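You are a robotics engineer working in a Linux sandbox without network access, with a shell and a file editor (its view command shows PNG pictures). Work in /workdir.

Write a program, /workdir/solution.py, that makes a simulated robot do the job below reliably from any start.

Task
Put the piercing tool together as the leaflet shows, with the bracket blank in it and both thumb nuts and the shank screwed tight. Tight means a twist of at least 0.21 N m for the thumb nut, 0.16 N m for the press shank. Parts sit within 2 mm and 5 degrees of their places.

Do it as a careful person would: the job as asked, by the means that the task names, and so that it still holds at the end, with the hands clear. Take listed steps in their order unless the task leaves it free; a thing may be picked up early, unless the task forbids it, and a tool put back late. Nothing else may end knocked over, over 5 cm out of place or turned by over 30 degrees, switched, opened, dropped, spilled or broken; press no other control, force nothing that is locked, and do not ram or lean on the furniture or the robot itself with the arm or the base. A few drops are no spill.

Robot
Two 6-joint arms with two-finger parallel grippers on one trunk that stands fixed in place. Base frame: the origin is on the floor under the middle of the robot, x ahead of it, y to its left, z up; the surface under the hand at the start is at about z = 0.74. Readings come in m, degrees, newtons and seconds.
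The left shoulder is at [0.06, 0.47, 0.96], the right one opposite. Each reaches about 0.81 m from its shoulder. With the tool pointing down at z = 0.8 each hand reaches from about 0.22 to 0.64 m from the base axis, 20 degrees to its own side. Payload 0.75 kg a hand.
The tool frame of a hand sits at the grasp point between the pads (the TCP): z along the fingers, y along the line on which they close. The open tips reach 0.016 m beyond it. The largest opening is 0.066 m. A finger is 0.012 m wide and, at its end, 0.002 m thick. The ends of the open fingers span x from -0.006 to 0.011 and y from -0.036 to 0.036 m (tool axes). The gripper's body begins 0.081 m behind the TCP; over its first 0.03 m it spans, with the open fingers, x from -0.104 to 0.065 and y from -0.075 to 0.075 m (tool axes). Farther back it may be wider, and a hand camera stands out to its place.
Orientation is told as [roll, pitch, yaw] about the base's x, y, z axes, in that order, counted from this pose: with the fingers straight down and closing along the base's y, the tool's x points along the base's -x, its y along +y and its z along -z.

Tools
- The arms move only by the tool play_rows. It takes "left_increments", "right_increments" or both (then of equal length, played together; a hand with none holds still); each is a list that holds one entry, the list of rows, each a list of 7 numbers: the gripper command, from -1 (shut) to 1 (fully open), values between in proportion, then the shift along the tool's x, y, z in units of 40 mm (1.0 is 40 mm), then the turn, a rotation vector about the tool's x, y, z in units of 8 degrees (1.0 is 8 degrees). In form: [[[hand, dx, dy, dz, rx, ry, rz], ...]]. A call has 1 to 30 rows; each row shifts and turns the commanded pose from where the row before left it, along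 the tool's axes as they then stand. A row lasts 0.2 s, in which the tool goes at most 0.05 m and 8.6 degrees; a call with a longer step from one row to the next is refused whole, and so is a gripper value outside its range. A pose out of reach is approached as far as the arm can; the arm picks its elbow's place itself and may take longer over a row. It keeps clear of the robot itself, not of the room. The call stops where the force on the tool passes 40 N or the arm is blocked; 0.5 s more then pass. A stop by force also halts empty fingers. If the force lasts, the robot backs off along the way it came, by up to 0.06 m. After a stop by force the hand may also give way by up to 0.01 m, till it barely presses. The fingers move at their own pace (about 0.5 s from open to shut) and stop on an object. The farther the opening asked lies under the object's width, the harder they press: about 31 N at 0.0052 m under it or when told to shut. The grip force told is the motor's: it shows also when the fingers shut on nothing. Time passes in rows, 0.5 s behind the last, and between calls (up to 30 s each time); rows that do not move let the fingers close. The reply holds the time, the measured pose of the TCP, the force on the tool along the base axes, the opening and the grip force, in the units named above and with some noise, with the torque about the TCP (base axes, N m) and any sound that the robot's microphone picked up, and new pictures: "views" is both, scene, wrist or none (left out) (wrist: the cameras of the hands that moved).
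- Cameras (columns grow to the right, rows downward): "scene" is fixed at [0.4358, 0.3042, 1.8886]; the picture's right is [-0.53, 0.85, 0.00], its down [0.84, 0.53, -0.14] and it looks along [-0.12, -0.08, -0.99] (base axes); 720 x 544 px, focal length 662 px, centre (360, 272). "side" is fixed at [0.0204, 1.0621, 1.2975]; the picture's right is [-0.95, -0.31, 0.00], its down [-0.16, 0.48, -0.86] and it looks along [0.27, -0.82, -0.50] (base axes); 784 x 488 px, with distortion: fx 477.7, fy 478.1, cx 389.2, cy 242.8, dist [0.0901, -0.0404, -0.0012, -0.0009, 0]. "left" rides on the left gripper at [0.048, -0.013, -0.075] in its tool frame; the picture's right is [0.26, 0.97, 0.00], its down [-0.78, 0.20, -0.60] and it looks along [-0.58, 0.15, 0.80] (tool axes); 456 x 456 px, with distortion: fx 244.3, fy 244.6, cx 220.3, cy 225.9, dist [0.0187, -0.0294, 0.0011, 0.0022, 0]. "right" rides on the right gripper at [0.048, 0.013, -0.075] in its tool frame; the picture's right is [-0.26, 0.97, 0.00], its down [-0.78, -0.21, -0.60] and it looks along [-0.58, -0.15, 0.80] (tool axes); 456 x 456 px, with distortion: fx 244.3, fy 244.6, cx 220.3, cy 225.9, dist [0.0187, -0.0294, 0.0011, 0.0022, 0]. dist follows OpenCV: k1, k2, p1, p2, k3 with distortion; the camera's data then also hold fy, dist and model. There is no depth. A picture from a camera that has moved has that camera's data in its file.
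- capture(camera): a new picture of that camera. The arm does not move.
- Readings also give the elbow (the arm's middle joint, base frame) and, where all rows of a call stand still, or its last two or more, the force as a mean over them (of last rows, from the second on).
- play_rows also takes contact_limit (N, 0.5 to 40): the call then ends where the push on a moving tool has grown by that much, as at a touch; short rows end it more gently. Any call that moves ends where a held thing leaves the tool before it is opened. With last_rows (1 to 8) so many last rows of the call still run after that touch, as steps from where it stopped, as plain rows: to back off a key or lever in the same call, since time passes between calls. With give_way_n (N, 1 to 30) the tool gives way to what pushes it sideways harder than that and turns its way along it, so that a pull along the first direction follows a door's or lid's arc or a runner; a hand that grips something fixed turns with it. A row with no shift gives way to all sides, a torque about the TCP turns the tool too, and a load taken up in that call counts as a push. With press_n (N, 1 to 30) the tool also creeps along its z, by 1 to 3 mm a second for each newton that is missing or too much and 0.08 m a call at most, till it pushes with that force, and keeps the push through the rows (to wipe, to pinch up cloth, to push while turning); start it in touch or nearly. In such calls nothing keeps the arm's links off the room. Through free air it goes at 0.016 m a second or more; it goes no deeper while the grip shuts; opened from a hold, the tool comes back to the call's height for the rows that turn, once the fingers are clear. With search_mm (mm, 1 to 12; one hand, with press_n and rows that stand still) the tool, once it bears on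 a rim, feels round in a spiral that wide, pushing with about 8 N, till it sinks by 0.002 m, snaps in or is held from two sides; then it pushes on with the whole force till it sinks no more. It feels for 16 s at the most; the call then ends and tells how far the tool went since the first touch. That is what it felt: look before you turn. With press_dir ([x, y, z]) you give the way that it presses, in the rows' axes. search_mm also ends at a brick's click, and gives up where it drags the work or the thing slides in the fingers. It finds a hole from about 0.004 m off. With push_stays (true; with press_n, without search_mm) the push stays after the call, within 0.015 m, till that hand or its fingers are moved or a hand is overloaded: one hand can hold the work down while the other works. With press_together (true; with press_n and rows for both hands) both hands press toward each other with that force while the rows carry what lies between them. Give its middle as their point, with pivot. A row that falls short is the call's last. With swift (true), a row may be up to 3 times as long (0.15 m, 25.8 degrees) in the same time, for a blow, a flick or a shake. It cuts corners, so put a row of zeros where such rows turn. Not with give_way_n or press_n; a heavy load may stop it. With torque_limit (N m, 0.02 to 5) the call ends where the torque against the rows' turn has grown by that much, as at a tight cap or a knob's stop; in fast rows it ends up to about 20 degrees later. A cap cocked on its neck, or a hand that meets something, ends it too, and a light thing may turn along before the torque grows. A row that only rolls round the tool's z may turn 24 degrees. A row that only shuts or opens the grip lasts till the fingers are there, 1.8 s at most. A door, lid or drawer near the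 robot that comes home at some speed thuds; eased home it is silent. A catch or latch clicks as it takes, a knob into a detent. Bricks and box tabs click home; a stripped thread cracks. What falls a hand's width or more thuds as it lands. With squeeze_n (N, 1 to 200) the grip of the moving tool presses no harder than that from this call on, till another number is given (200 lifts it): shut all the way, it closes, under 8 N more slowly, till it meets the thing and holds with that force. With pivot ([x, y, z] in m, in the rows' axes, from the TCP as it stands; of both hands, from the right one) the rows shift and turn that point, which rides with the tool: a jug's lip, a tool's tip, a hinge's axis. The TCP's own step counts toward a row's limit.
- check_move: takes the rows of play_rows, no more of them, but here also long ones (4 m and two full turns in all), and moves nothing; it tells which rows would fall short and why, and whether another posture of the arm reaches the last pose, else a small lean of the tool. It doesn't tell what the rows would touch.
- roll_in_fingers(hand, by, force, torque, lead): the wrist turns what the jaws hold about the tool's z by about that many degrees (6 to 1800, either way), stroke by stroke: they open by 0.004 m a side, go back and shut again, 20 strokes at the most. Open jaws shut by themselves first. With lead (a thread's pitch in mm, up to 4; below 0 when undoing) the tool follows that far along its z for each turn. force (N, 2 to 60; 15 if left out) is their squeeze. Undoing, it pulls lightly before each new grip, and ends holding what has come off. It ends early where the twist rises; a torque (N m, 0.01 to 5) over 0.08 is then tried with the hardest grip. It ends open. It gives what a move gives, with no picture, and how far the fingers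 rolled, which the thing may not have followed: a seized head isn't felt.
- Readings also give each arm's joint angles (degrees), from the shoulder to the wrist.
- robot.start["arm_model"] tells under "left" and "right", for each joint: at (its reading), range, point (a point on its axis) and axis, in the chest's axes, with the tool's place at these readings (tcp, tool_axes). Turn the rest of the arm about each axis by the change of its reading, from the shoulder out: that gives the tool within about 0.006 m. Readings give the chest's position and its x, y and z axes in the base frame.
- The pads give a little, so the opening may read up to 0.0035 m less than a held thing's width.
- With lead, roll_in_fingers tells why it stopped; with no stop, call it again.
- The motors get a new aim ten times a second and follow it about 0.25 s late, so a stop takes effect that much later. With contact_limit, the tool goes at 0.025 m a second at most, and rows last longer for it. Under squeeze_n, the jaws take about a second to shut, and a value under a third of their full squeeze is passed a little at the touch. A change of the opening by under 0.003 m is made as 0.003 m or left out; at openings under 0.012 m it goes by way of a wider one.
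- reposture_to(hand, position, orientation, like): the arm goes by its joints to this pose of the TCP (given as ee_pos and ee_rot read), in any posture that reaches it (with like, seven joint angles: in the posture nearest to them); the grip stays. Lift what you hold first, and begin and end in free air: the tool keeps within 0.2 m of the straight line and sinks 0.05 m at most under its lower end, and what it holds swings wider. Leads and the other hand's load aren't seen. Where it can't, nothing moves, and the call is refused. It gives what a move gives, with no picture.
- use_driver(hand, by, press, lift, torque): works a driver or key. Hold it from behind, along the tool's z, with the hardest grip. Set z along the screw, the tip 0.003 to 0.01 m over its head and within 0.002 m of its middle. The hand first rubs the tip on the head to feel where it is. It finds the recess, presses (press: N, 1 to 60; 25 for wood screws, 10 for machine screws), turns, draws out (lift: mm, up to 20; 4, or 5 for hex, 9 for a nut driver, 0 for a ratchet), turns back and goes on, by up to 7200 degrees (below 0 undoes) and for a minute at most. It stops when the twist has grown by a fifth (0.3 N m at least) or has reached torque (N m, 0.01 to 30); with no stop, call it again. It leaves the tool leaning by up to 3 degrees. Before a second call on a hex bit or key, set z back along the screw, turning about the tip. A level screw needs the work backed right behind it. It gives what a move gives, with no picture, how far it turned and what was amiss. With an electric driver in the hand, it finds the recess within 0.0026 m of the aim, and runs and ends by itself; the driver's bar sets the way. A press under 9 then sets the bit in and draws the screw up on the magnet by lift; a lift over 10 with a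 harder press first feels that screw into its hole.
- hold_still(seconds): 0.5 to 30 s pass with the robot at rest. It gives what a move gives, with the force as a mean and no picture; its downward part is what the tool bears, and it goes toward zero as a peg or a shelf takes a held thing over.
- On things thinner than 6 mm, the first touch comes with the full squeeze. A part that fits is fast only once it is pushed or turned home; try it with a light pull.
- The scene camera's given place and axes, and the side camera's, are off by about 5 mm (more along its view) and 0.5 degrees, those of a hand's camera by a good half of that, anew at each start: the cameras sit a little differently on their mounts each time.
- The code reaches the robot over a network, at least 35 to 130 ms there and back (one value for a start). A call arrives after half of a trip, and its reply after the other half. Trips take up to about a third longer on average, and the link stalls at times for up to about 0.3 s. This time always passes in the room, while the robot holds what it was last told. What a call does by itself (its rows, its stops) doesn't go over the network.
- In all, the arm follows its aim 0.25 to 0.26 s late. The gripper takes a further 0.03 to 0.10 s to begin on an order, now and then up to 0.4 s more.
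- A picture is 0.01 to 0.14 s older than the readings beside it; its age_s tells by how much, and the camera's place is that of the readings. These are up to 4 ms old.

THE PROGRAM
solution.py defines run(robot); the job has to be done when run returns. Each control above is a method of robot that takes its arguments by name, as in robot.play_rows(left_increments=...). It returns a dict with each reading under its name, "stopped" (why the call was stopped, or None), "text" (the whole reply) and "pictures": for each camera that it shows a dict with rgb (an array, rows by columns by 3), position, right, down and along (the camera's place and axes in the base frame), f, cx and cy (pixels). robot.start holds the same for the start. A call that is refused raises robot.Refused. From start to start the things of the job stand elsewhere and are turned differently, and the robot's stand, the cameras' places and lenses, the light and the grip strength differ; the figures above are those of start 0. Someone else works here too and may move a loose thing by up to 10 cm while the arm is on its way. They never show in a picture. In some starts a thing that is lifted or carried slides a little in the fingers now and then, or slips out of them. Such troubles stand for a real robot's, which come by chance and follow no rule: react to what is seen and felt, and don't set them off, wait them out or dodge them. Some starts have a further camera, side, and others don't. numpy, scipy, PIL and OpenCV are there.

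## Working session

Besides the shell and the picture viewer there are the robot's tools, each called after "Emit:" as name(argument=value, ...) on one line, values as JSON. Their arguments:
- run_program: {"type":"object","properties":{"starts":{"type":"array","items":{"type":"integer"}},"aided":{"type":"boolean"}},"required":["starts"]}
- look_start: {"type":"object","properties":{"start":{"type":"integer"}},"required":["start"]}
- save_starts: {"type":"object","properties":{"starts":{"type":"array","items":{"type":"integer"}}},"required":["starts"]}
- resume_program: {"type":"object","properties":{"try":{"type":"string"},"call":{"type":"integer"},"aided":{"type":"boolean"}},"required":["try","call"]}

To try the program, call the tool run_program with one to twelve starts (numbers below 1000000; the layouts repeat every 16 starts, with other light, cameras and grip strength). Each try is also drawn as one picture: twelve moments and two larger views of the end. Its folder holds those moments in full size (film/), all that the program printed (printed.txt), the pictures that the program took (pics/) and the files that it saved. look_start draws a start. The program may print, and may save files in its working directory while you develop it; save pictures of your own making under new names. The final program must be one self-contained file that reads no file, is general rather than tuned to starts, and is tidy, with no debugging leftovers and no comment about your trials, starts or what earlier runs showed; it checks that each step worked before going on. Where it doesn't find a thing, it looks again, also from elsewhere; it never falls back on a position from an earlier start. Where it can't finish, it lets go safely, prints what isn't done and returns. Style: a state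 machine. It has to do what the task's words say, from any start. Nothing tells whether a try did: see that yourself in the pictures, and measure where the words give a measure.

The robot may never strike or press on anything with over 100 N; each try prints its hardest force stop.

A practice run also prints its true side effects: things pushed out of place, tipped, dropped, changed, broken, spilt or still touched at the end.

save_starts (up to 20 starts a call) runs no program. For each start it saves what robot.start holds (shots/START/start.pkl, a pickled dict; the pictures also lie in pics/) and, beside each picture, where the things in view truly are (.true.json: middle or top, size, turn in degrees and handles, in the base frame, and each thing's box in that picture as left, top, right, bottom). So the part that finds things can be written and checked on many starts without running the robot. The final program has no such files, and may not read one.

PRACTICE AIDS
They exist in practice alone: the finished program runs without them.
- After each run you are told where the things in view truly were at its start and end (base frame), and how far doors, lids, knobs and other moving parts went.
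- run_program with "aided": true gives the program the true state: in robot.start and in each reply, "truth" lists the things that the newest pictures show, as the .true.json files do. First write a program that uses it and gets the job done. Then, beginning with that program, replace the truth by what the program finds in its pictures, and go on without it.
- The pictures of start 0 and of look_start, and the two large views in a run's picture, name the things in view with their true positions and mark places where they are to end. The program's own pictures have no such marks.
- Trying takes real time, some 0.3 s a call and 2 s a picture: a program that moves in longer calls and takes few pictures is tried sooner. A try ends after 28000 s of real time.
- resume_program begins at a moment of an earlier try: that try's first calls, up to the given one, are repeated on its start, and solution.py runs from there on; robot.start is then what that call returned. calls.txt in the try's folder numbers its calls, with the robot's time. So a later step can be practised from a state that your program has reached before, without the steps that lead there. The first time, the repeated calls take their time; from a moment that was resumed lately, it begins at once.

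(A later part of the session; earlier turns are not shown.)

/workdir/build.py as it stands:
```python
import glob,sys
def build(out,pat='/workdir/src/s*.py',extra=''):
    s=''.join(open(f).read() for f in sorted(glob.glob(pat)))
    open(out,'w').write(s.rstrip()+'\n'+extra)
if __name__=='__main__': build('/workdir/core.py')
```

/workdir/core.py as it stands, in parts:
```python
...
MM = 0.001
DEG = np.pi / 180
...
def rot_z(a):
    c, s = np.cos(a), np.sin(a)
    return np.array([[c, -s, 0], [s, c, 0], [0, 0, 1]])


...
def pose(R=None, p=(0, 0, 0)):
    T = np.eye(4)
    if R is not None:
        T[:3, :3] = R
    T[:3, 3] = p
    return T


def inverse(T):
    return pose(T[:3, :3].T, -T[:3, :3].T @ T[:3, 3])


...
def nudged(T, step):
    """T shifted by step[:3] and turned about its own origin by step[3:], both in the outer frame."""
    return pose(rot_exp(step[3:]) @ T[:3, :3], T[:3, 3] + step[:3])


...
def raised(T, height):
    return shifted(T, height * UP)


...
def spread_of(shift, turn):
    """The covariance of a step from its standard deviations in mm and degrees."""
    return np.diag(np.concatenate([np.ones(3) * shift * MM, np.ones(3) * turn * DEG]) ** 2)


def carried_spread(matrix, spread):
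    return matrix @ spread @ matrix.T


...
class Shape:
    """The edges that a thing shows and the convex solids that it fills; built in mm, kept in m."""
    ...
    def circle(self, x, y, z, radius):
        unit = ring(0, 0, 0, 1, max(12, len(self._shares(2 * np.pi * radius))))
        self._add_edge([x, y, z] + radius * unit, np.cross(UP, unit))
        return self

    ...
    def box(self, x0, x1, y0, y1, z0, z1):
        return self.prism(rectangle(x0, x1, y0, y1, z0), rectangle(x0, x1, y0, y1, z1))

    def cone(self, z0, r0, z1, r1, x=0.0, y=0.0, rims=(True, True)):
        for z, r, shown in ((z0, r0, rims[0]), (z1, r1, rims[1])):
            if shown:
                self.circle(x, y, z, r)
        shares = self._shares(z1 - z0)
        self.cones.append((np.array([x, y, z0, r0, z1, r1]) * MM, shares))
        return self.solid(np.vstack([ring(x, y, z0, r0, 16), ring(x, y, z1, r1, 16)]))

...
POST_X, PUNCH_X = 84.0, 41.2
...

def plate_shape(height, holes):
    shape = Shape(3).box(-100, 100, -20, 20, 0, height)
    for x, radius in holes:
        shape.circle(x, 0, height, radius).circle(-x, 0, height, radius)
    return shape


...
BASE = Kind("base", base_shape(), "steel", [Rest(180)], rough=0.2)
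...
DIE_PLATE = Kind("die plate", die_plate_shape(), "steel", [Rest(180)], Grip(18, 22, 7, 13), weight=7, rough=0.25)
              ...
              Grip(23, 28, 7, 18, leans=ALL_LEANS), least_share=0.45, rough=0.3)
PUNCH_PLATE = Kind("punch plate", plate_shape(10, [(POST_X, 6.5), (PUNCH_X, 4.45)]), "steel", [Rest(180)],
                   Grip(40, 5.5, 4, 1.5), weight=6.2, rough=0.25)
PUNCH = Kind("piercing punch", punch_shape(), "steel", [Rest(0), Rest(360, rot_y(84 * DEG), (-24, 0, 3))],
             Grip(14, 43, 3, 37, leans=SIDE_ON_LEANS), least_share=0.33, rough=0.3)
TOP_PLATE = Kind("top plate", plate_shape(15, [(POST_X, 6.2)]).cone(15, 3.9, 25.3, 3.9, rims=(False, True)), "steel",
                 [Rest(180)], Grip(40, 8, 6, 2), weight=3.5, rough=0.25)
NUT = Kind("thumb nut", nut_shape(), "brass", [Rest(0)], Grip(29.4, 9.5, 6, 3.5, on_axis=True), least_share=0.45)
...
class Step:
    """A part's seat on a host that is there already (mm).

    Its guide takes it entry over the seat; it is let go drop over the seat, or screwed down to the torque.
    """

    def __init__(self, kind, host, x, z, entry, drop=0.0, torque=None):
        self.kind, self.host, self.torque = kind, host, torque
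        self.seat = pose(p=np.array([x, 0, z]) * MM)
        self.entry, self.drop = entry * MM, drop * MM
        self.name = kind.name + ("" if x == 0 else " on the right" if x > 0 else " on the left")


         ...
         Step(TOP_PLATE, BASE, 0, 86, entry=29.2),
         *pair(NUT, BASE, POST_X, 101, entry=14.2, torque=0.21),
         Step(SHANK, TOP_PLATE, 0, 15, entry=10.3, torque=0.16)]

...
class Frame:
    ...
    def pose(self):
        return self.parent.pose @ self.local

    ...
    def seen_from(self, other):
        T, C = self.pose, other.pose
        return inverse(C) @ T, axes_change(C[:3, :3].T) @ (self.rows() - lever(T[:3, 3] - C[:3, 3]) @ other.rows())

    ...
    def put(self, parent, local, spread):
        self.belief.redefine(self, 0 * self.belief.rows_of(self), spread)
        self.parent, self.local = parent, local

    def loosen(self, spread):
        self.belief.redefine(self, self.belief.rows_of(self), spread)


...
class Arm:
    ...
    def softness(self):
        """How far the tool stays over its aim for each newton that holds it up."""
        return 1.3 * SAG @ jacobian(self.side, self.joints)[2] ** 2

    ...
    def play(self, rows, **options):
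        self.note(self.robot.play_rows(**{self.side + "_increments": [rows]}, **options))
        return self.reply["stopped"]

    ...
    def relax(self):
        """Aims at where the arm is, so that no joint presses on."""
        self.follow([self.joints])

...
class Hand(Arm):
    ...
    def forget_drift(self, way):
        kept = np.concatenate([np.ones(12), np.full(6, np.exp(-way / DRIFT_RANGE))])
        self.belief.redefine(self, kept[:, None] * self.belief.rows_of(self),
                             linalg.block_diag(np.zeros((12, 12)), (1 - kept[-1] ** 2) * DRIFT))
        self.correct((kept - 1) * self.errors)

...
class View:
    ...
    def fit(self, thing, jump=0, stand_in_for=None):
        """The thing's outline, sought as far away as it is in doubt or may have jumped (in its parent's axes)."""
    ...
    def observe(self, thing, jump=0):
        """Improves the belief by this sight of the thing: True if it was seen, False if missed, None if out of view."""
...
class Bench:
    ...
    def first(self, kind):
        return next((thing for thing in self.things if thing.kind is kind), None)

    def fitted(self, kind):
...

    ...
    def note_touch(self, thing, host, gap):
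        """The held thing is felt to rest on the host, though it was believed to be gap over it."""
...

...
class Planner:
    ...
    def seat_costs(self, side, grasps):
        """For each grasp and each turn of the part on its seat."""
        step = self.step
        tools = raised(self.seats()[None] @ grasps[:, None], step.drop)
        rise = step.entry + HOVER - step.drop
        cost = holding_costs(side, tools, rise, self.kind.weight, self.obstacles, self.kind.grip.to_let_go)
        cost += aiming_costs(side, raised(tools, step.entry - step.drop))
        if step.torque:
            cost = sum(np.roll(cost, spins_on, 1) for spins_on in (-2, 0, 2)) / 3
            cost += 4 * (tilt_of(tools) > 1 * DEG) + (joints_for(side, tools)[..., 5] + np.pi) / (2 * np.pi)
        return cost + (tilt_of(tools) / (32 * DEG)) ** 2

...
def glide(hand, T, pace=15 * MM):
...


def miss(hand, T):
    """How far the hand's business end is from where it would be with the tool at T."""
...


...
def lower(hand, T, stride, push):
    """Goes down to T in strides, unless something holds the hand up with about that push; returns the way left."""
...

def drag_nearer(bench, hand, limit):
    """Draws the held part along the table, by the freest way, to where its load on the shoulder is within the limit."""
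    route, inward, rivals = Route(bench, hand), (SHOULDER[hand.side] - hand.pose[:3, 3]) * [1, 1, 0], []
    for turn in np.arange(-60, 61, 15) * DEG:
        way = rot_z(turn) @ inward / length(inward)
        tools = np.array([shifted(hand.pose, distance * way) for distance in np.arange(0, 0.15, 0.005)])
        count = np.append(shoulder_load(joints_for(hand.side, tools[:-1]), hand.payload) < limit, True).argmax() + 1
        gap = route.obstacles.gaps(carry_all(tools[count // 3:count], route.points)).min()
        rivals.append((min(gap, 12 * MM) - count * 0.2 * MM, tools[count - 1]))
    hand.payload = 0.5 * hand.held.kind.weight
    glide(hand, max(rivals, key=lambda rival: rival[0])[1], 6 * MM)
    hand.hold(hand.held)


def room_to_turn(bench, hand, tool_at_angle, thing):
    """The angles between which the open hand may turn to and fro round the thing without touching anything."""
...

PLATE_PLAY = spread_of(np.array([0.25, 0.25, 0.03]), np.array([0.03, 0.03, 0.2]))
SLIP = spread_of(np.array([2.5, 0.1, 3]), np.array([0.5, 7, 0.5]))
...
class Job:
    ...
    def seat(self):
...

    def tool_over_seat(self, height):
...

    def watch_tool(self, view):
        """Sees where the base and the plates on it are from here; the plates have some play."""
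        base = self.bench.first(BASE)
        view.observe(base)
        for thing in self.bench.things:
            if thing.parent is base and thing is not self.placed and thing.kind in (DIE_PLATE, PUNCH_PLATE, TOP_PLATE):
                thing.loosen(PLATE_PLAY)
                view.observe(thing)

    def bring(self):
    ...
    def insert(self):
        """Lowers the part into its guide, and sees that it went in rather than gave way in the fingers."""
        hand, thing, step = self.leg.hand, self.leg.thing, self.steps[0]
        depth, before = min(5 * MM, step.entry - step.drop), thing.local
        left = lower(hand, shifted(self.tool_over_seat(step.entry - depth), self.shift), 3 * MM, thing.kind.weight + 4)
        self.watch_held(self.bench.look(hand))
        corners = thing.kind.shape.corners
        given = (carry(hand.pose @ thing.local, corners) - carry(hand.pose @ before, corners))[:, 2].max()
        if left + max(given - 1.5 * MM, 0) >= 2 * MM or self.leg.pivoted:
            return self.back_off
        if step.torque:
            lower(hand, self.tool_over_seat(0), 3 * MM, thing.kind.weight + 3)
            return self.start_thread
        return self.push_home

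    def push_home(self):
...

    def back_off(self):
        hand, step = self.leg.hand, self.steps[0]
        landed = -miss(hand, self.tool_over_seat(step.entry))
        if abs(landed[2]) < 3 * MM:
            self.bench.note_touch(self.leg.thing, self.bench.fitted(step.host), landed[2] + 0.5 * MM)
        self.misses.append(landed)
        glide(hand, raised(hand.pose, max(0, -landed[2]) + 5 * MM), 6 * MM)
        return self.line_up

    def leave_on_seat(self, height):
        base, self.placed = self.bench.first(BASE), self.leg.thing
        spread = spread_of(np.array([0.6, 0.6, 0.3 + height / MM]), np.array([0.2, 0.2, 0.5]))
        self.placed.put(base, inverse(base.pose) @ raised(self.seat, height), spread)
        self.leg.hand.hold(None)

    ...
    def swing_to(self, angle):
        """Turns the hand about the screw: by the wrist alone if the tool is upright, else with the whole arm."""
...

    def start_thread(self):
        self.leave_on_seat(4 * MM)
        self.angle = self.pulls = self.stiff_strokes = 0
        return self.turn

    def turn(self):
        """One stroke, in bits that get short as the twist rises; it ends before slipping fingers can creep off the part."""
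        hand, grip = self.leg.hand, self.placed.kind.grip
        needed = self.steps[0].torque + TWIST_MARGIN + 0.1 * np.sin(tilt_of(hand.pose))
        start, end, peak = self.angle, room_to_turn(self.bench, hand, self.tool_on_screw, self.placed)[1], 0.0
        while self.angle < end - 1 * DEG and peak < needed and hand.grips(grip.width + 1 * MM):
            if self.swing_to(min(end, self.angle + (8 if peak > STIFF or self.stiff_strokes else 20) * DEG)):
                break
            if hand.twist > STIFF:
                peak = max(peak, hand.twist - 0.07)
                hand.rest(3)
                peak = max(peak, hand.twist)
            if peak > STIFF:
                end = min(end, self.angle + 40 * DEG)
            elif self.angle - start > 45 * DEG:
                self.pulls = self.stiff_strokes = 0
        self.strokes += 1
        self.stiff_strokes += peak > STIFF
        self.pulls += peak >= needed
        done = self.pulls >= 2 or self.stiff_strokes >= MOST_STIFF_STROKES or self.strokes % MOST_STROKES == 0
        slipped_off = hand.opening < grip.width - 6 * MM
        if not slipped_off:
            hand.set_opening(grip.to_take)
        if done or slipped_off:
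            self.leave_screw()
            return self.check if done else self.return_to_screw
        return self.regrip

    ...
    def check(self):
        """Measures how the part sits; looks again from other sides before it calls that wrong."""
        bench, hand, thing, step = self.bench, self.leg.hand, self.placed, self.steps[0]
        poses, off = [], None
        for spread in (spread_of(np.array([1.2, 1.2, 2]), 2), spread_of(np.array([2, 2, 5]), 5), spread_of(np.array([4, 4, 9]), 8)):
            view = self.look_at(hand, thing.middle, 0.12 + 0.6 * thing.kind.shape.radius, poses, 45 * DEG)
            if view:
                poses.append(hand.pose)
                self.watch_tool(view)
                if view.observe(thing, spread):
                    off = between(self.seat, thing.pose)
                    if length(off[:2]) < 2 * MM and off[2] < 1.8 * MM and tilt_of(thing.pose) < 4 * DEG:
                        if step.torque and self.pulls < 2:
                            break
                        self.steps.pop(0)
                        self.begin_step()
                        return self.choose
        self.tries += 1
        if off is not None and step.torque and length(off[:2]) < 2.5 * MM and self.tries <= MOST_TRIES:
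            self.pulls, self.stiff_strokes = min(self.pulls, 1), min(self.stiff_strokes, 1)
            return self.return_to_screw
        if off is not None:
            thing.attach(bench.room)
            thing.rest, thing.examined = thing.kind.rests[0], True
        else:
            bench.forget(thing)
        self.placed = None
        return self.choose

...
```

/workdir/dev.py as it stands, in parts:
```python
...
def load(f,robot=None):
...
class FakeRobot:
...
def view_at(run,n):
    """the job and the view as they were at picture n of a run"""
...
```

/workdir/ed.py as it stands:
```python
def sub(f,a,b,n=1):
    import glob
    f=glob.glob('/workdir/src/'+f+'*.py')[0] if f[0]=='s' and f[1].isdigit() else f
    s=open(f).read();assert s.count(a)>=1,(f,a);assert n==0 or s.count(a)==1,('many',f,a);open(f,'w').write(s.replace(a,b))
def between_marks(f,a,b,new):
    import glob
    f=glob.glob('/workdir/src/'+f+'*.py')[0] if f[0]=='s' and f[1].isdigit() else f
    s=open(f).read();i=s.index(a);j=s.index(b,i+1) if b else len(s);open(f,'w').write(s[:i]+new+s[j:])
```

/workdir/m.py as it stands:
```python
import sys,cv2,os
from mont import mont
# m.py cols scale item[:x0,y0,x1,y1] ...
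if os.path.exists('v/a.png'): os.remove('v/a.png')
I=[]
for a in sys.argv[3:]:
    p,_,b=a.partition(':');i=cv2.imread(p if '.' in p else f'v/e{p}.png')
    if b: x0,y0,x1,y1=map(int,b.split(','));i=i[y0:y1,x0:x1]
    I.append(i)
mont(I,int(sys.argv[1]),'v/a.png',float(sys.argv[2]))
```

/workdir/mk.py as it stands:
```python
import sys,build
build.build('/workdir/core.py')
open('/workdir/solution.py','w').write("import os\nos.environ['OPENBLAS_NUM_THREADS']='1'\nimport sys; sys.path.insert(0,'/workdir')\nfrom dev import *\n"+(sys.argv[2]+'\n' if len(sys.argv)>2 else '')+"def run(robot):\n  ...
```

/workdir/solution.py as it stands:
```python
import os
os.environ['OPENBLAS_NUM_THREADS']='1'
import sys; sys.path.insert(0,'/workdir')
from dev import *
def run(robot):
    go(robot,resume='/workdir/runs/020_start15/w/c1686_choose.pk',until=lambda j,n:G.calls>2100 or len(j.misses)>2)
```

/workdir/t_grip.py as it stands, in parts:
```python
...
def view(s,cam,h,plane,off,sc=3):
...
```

```bash
cd /workdir && python lg.py 021_start15 1700 1743 "move|grip|shank" | cut -c1-110 | grep -v truth; R=runs/021_start15/w; python m.py 2 0.6 $R/o1708.jpg $R/o1742.jpg
```

```text
1708 see base 0.97 n421 d0.7 [-0. -0.1 0.2 -0.1 -0. -0.1]
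1708 see top plate 0.92 n465 d1.7 [0.1 0.5 0.3 0.1 0. 0.2]
1713 see base 0.96 n423 d0.7 [-0.1 -0. 0.1 -0.1 0.1 0.1]
1713 see top plate 0.92 n453 d1.6 [-0. 0.2 0.4 0.1 0. 0. ]
1721 see base 0.89 n471 d0.8 [-0. 0.3 -0.3 -0. 0. -0. ]
1721 see top plate 0.94 n451 d0.7 [0. -0.1 0.1 0.1 0. -0. ]
1732 see base 0.86 n472 d0.9 [0.1 -0.4 0.2 -0.1 -0. -0. ]
1732 see top plate 0.95 n452 d1.0 [0. -0. 0.3 0.1 0. -0. ]
```

View /workdir/v/a.png

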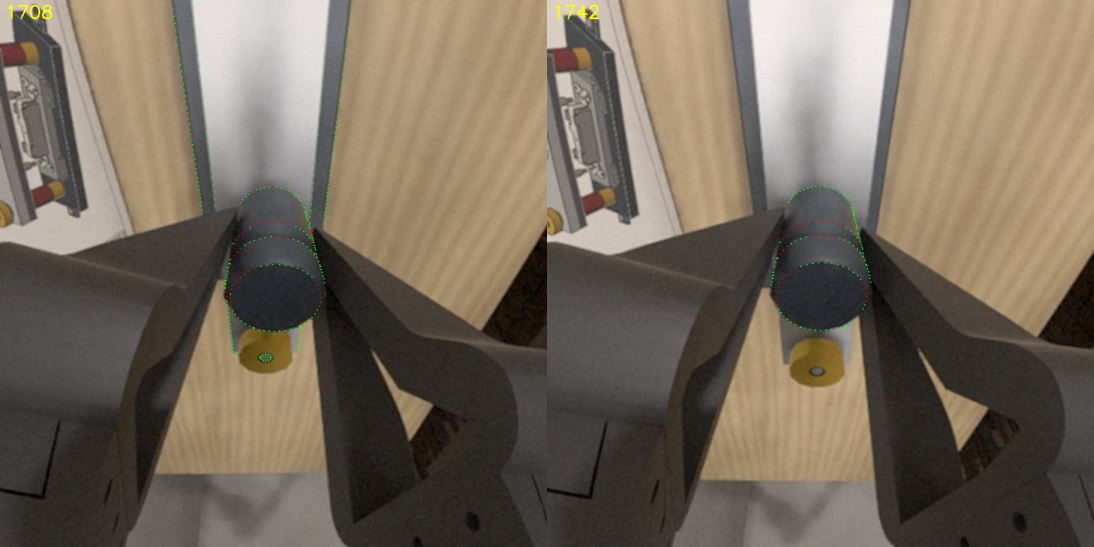

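```bash
cd /workdir && cat > t_x.py <<'E'
import build; build.build('core.py')
from dev import *
for f in ('c1719_back_off','c1730_back_off','c1742_back_off','c1743_line_up'):
    job,name,n=load(f'runs/021_start15/w/{f}.pk',FakeRobot());b=job.bench;t=job.leg.thing
    print(f,t.middle*1e3,b.fitted(TOP_PLATE).middle*1e3,b.fitted(TOP_PLATE).local[:3,3]*1e3,job.seat[:3,3]*1e3,np.sqrt(np.diag(carried_spread(t.seen_from(b.fitted(TOP_PLATE))[1],b.belief.spread)))*U,np.array(job.misses)*1e3)
E
python t_x.py; tail -3 runs/021_start15/calls.txt;  python - <<'E'
import json,glob
for f in sorted(glob.glob('/workdir/runs/021_start15/pics/*'))[-4:]: print(f)
E
```

```text
c1719_back_off [437.   99.  870.5] [436.7  99.5 836.9] [ 0.6  0.2 83.9] [436.7  99.5 839.2] [0.5 0.4 0.4 0.2 0.2 1.1] []
c1730_back_off [437.2  99.  870.6] [436.7  99.5 836.9] [ 0.6  0.2 83.9] [436.7  99.4 839.2] [0.6 0.5 0.4 0.2 0.2 1.1] [[ 0.4 -0.4 -1.1]]
c1742_back_off [437.   99.3 870.7] [436.8  99.5 836.9] [ 0.6  0.2 83.9] [436.7  99.5 839.2] [0.6 0.5 0.5 0.2 0.2 1.1] [[ 0.4 -0.4 -1.1]
 [ 0.6 -0.4 -0.9]]
c1743_line_up [436.5  99.3 871.1] [436.8  99.5 836.9] [ 0.6  0.2 83.9] [436.7  99.5 839.2] [0.6 0.5 0.4 0.2 0.2 1.1] [[ 0.4 -0.4 -1.1]
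 [ 0.6 -0.4 -0.9]
 [ 0.3 -0.1 -0.8]]
1741 2290.2 s play_rows
1742 2291.0 s play_rows
1743 2292.0 s play_rows
/workdir/runs/021_start15/pics/1805_left.json
/workdir/runs/021_start15/pics/1805_left.png
/workdir/runs/021_start15/pics/1815_left.json
/workdir/runs/021_start15/pics/1815_left.png
```

```bash
cd /workdir && cat > t_x.py <<'E'
import build; build.build('core.py')
from dev import *
import dev,re; dev.log=lambda *a:None
def views(run,a,b,k):
    n=sorted(int(re.findall(r'v(\d+).pk',f)[0]) for f in glob.glob(f'runs/{run}/w/v*.pk'));n=[x for x in n if a<=x<=b];return [(run,x) for x in n[::max(1,len(n)//k)]]
def gather(L,kind,z):
    V=[]
    for run,n in L:
        job,v=view_at(run,n);b=job.bench;base=b.first(BASE)
        if not v.hand: continue
        T=[t for t in b.things if t.kind is kind and t.parent is base]
        if not T: continue
        v.hand.forget_drift(1)
        if not v.observe(base) or v.last.spans.sum()<700: continue
        t=T[0];t.put(base,pose(rot_z(np.arctan2(t.local[1,0],t.local[0,0])),(0,0,z*MM)),spread_of(np.array([.5,.5,.05]),np.array([.03,.03,.3])))
        o=v.fit(t)
        if o and o.spans.sum()>250: V.append((v,t,n))
    return V
def opt(kind,V,mk,p,st):
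    def score(p):
        kind.shape=mk(*p);kind.roughness=spread_of(.05,.03);O=[v.fit(t) for v,t,n in V];return np.mean([o.merit if o else 0 for o in O]),O
    p=np.array(p,float);print(kind.name,len(V),score(p)[0])
    for it in range(2):
        for k in range(len(p)):
            c=[(score(p+np.eye(len(p))[k]*st[k]*j)[0],j) for j in range(-3,4)];p=p+np.eye(len(p))[k]*st[k]*max(c)[1]
            if it: print(k,np.round([x[0] for x in c],3).tolist(),p.round(2).tolist())
    dz=[]
    for v,t,n in V:
        o=v.fit(t,spread_of(np.array([0,0,3]),0));dz.append((inverse(t.pose)@v.camera.pose@o.pose)[2,3]*1e3)
    print(np.round(dz,1))
V=gather(views('020_start15',600,1660,14)+views('019_start15',550,1400,10),TOP_PLATE,86)
opt(TOP_PLATE,V,lambda l,w,h:Shape(3).box(-l,l,-w,w,0,h).circle(84,0,h,6.2).circle(-84,0,h,6.2).cone(h,3.9,25.3,3.9,rims=(False,True)),[100,20,15],[.2,.12,.3])
V=gather(views('018_start15',398,492,20)+views('017_start15',398,1000,20),PUNCH_PLATE,76)
opt(PUNCH_PLATE,V,lambda l,w,h:Shape(3).box(-l,l,-w,w,0,h).circle(84,0,h,6.5).circle(-84,0,h,6.5).circle(41.2,0,h,4.45).circle(-41.2,0,h,4.45),[100,20,10],[.2,.12,.3])
E
timeout 560 python t_x.py; grep -h "DONE top\|DONE punch plate" runs/01*/log.txt
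```

```text
top plate 23 0.725449101784273
0 [0.821, 0.821, 0.821, 0.818, 0.816, 0.813, 0.809] [100.0, 19.64, 14.7]
1 [0.74, 0.779, 0.809, 0.821, 0.808, 0.773, 0.735] [100.0, 19.64, 14.7]
2 [0.748, 0.78, 0.805, 0.821, 0.822, 0.812, 0.789] [100.0, 19.64, 15.0]
[-1.4 -1.2 -1.4 -1.2 -1.4 -1.1 -1.2 -1.3 -1.3 -1.2 -1.3 -1.4 -1.5 -0.9 -1.6 -1.5 -1.7 -1.9 -1.5  1.4 -1.4 -1.3 -2.2]
punch plate 2 0.8188606220495496
0 [0.815, 0.841, 0.858, 0.866, 0.861, 0.849, 0.823] [100.0, 19.76, 9.7]
1 [0.776, 0.819, 0.855, 0.866, 0.855, 0.829, 0.775] [100.0, 19.76, 9.7]
2 [0.825, 0.847, 0.863, 0.866, 0.858, 0.84, 0.808] [100.0, 19.76, 9.7]
[-1.3 -0.7]
[559 898s] DONE top plate tries 2 misses 0 strokes 0 [ 0.2 -0.2 -0.4] tilt 0.1
```

```bash
cd /workdir && python - <<'E'
from ed import *
sub('s25','''def plate_shape(height, holes):
    shape = Shape(3).box(-100, 100, -20, 20, 0, height)''','''def plate_shape(half_width, height, holes):
    shape = Shape(3).box(-99.9, 99.9, -half_width, half_width, 0, height)''')
sub('s27','plate_shape(10, [','plate_shape(19.75, 9.8, [')
sub('s27','plate_shape(15, [(POST_X, 6.2)]).cone(15,','plate_shape(19.6, 14.9, [(POST_X, 6.2)]).cone(14.9,')
sub('s27','''    Its guide takes it entry over the seat; it is let go drop over the seat, or screwed down to the torque.''','''    Its guide takes it entry over the seat; from drop over the seat it is let go, or screwed down to the torque.''')
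sub('s27','entry=14.2, torque','entry=14.2, drop=7.7, torque')
sub('s27','entry=10.3, torque','entry=10.3, drop=7, torque')
sub('s70','''def drag_nearer''','''def comes_up(hand, pull):
    """Whether the hand rises with what it holds under about that pull."""
    bias, start = hand.bias, hand.pose
    for height in np.arange(2 * MM, pull * hand.softness() + 4 * MM, 1.5 * MM):
        glide(hand, raised(start, height))
        hand.bias = bias
        if hand.pose[2, 3] - start[2, 3] > 2.5 * MM:
            return True
    hand.relax()
    return False


def drag_nearer''')
sub('s80','''        if left + max(given - 1.5 * MM, 0) >= 2 * MM or self.leg.pivoted:
            return self.back_off
        if step.torque:
            lower(hand, self.tool_over_seat(0), 3 * MM, thing.kind.weight + 3)
            return self.start_thread
        return self.push_home
''','''        if step.torque:
            return self.start_thread
        return self.back_off if left + max(given - 1.5 * MM, 0) >= 2 * MM or self.leg.pivoted else self.push_home
''')
between_marks('s80','    def back_off','    def leave_on_seat','''    def back_off(self):
        hand, step = self.leg.hand, self.steps[0]
        landed = -miss(hand, self.tool_over_seat(step.entry))
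        if abs(landed[2]) < 3 * MM:
            self.bench.note_touch(self.leg.thing, self.bench.fitted(step.host), landed[2] + 0.5 * MM)
        self.misses.append(landed)
        glide(hand, raised(hand.pose, max(0, -landed[2]) + 5 * MM), 6 * MM)
        return self.line_up

''')
between_marks('s80','    def start_thread','    def turn','''    def start_thread(self):
        """Turns the part onto its thread and tries it with a light pull, before the fingers let go of it."""
        hand, thing = self.leg.hand, self.leg.thing
        lower(hand, self.tool_over_seat(0), 3 * MM, thing.kind.weight + 3)
        landed = -miss(hand, self.tool_over_seat(self.steps[0].entry))
        self.angle = self.pulls = self.stiff_strokes = 0
        self.swing_to(min(120 * DEG, room_to_turn(self.bench, hand, self.tool_on_screw, thing)[1]))
        if comes_up(hand, 5):
            self.misses.append(landed)
            glide(hand, raised(hand.pose, max(0, -landed[2]) + 3 * MM), 6 * MM)
            return self.line_up
        self.leave_on_seat(4 * MM)
        return self.turn

''')
sub('s80','''                        self.steps.pop(0)
''','''                        self.leave_on_seat(0, off * [1, 1, 0, 0, 0, not thing.kind.round])
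                        self.steps.pop(0)
''')
sub('s80','''    def leave_on_seat(self, height):
        base, self.placed = self.bench.first(BASE), self.leg.thing
        spread = spread_of(np.array([0.6, 0.6, 0.3 + height / MM]), np.array([0.2, 0.2, 0.5]))
        self.placed.put(base, inverse(base.pose) @ raised(self.seat, height), spread)''','''    def leave_on_seat(self, height, off=np.zeros(6)):
        base, self.placed = self.bench.first(BASE), self.leg.thing
        spread = spread_of(np.array([0.6, 0.6, 0.15 + height / MM]), np.array([0.1, 0.1, 0.4]))
        self.placed.put(base, inverse(base.pose) @ raised(nudged(self.seat, off), height), spread)''')
sub('s80',"PLATE_PLAY = spread_of(np.array([0.25, 0.25, 0.03]), np.array([0.03, 0.03, 0.2]))","PLATE_PLAY = spread_of(np.array([0.25, 0.25, 0]), np.array([0, 0, 0.2]))")
sub('s80','''            if thing.parent is base and thing is not self.placed and thing.kind in (DIE_PLATE, PUNCH_PLATE, TOP_PLATE):
                thing.loosen(PLATE_PLAY)
                view.observe(thing)
''','''            if thing.parent is base and thing is not self.placed and thing.kind in (DIE_PLATE, PUNCH_PLATE, TOP_PLATE, NUT):
                thing.loosen(PLATE_PLAY * (thing.kind is not NUT))
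                view.observe(thing)
''')
sub('s80','''Sees where the base and the plates on it are from here; the plates have some play.''','''Sees where the base and the larger parts on it are from here; the plates have some play.''')
sub('s65','''        if step.torque:
            cost = sum(''','''        if self.kind.round:  # looking along the base, the camera cannot tell how far along it the hand is
            cost += 1.5 * (tools[..., :3, 0] @ self.bench.first(BASE).pose[:3, 0]) ** 2
        if step.torque:
            cost = sum(''')
E
cat > hk.py <<'E'
from dev import *
def pin(job):
    b=job.bench;base=b.first(BASE)
    for t in b.things:
        if t.parent is base:
            z={NUT:101,TOP_PLATE:86,PUNCH_PLATE:76,PUNCH:48}.get(t.kind)
            if z: t.put(base,pose(rot_z(np.arctan2(t.local[1,0],t.local[0,0])),(*t.local[:2,3],z*MM)),spread_of(np.array([.6,.6,.15]),np.array([.1,.1,.4])))
E
python mk.py "resume='/workdir/runs/020_start15/w/c1686_choose.pk',until=lambda j,n:G.calls>2100 or len(j.misses)>3,hook=pin" "from hk import *"; python -c "import core"
```

```text
(no output)
```

Emit:
resume_program(try="020_start15", call=1686, aided=true)

```text
start 15: the program ran to its end; ended at 2446 s after 213 calls; force stops 0; side effects: none; picture: runs/022_start15/film.png
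truly, at the start (base frame, m): die plate middle [0.445, 0.282, 0.759], turned -14.0 degrees; bracket blank middle [0.314, 0.532, 0.75], turned -51.0 degrees; punch plate middle [0.53, 0.516, 0.745], turned -120.0 degrees; top plate middle [0.501, -0.291, 0.753], turned -124.0 degrees; die bush middle [0.353, 0.111, 0.747], turned 179.0 degrees; brass spacer middle [0.341, 0.317, 0.75], turned -116.0 degrees; die spring middle [0.575, 0.33, 0.759], turned 171.0 degrees; piercing punch middle [0.25, -0.028, 0.745], turned -68.0 degrees; die bush middle [0.364, 0.424, 0.747], turned 49.0 degrees; brass spacer middle [0.341, 0.197, 0.75], turned 128.0 degrees; die spring middle [0.248, 0.11, 0.759], turned 63.0 degrees; piercing punch middle [0.374, -0.226, 0.745], turned 165.0 degrees; thumb nut middle [0.696, -0.215, 0.747], turned 99.0 degrees; thumb nut middle [0.262, -0.242, 0.747], turned -81.0 degrees; press shank middle [0.345, -0.349, 0.753], turned -155.0 degrees; leaflet middle [0.613, 0.045, 0.883], turned -90.0 degrees
truly, at the end (base frame, m): die plate middle [0.435, 0.105, 0.777], turned 90.0 degrees; bracket blank middle [0.435, 0.105, 0.782], turned -90.0 degrees; punch plate middle [0.436, 0.105, 0.821], turned 90.0 degrees; top plate middle [0.435, 0.104, 0.839], turned -90.0 degrees; die bush middle [0.435, 0.064, 0.765], turned 88.0 degrees; brass spacer middle [0.435, 0.188, 0.768], turned 3.0 degrees; die spring middle [0.435, 0.02, 0.797], turned 141.0 degrees; brass spacer middle [0.436, 0.021, 0.768], turned 172.0 degrees; die spring middle [0.436, 0.189, 0.797], turned 82.0 degrees; thumb nut middle [0.435, 0.189, 0.848], turned -132.0 degrees; thumb nut middle [0.435, 0.021, 0.848], turned 133.0 degrees; press shank middle [0.435,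 0.104, 0.863], turned 172.0 degrees
[1899] The piercing tool is together, with the nuts and the shank tight.
end report ALL calls 1899 t 2446 cpu 6
```

```bash
cd /workdir && python tw.py 022_start15 1686 1900 | cut -c1-150; python lg.py 022_start15 1706 1740 "grip|base|plate" | cut -c1-100 | head -40
```

```text
1720 STATE start_thread press shank cpu 3 8
1730: 5 8 8 9 7 |210 o26.3 [-0.9 -0.1 4.1]
1742: 9 10 11 13 4 8 4 5 6 4 8 7 9 2 6 7 |210 o26.3 [ 1.1 -0.3 -0.2]
1765: 12 10 9 8 9 6 9 6 3 7 7 5 8 9 7 8 |210 o26.3 [ 1.4 -0.3 -2.1]
1789: 9 12 11 7 9 5 10 6 5 5 8 3 1 10 8 9 |210 o26.3 [ 2.3 -0.1 -2.4]
1812: 10 4 5 9 5 8 2 5 3 9 5 7 4 6 5 5 |210 o26.3 [-0.6 -0.3 -0.9]
1834: 3 4 8 8 7 4 8 5 7 8 6 10 4 5 7 3 |210 o26.3 [-1.3 -0.2 -0.3]
1857: 9 11 8 6 7 1 6 8 8 10 2 4 6 5 6 4 |210 o26.6 [ 0.6 -0.3 -2.5]
1879: 25=18 25=23 33=33 |-74 o26.3 [ 2.7 -0.4 -1.6] 4
1892: 33=31
1896 STATE check press shank cpu 5
1898 DONE press shank tries 2 misses 0 strokes 9 [ 0.  -0.2  0. ] tilt 0.1
1899 PRINT The piercing tool is together, with the nuts and the shank tight.
1707 move l 275.1 off [-2.7 0.3 -0.4 0.1 0.3 -0. ] F [0.8 -0.1 0.4] 
1707 *line_up shank
1708 see nut 0.77 n367 d2.5 [0.5 -1.4 -0.4 0. -0. 0. ]
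1708 see nut 0.72 n305 d0.7 [-0.1 0.4 0. 0.1 0.1 0. ]
1708 see shank 0.64 n563 d0.5 [-0.2 -0. 0.3 0.2 -0. -0. ]
1708 truth tilt 1 mine 0.5 err [2.1 -4.5 1.4] ('ref', array([1. , -6.8, 0.2]))
1709 move l 5.4 off [-0.5 0.3 -0.9 0.2 0.1 -0.3] F [-2.7 2.1 -0.7] 
1710 move l 1.1 off [1.5 -0.6 0.4 0. -0.5 -0.1] F [-3. 2.2 -3.3] 
1711 move l 1.6 off [0.8 0.7 0.3 -0.2 0.1 0.2] F [-0.2 0.4 -2. ] 
1712 move l 1.1 off [0.7 0.6 -1. 0.2 -0.1 0.2] F [5.6 -4.8 -2.2] 
1713 move l 1.4 off [0.4 -0.3 -0.2 -0. -0.1 0.2] F [2.7 -2.4 -2.8] 
1714 see nut 0.84 n366 d0.7 [-0. 0.1 -0.1 0. 0.1 -0. ]
1714 see nut 0.74 n343 d0.6 [0. 0. -0.1 0. 0.2 -0. ]
1714 see shank 0.62 n570 d0.5 [-0.1 -0.1 0.1 0.2 0. 0. ]
1714 truth tilt 0 mine 0.5 err [1.6 -5.4 0.7] ('ref', array([1.2, -6.1, 0.1]))
1715 move l 0.7 off [-0.2 0.2 0.3 0.1 0. -0. ] F [-0.5 0.6 -1.8] 
1715 *insert shank
1716 move l 3.0 off [-0.6 0.5 0.5 0.2 0.1 -0.1] F [-3.2 1.7 0.7] 
1717 move l 3.6 off [0.5 -0.4 2.7 -0. 0. -0. ] F [3.1 -1.8 -1.2] 
1718 move l 4.3 off [0.9 -0.6 2.7 -0. -0.1 -0.1] F [1.9 -1.6 -0.4] 
1719 move l 4.2 off [-0. -0.3 3. -0.1 -0.1 -0.1] F [-4.2 3.9 2.7] 
1720 see shank 0.63 n564 d0.3 [-0.1 0. 0. -0.2 -0.5 -0. ]
1720 truth tilt 0 mine 0.3 err [2.1 -4.7 1. ] ('ref', array([1.2, -6.1, 0.1]))
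1720 *start_thread shank
1721 move l 3.0 off [0.2 -0.3 2.9 -0.2 -0.1 -0. ] F [-6. 5.3 2.5] 
1722 move l 6.0 off [0.3 -0.2 5.9 -0.1 -0.1 -0.1] F [0. -0.1 12. ] 
1723 roll 120 -> 120 tw 0.08 o 26.3 [-0.7 -0.2 2.6] 
1724 move l 2.0 off [-0.1 -0.2 -2.1 0. 0.1 -0.6] F [-0.5 -0.4 -7.5] 
1725 move l 3.6 off [-0.2 -0.3 -3.5 0. 0.2 -0.6] F [1.3 -2.7 -10.4] 
1726 move l 4.9 off [-0.2 -0.2 -5. 0.1 0.2 -0.5] F [5.4 -5.4 -6.1] 
1727 move l 6.6 off [-0.3 -0.2 -6. -0. 0.1 -0.5] F [-2. 2.1 -19.4] 
1728 move l 7.5 off [-0.3 0. -7.4 0. 0.1 -0.4] F [-0.9 0.8 -19.3] 
1729 move l 8.9 off [-0.3 -0.2 -7.9 0. 0.2 -0.4] F [-0.9 1.1 -19.8] 
1730 move l 0.0 off [0.3 0.2 0. -0. -0. 0. ] F [3.9 -4. 1.4] 
1730 *turn shank
1731 roll 20 -> 140 tw 0.05 o 26.3 [-0.6 -0.1 4.1] 
1732 roll 20 -> 160 tw 0.08 o 26.3 [-0.6 -0.1 4. ] 
1733 roll 20 -> 180 tw 0.08 o 26.3 [-0.6 -0.2 3.9] 
1734 roll 20 -> 200 tw 0.09 o 26.3 [-0.8 -0.1 4.1] 
1735 roll 10 -> 210 tw 0.07 o 26.3 [-0.9 -0.1 4.1] 
```

```bash
cd /workdir && python - <<'E'
from ed import *
sub('s70',"pull * hand.softness() + 4 * MM","pull * hand.softness() + 3.6 * MM")
sub('s80',"comes_up(hand, 5)","comes_up(hand, 3)")
E
python mk.py "until=lambda j,n:G.calls>3000"; python -c "import core"; df -h /workdir | tail -1; du -sh runs
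```

```text
/dev/vda        252G  2.8G   79G   4% /
980M	runs
```

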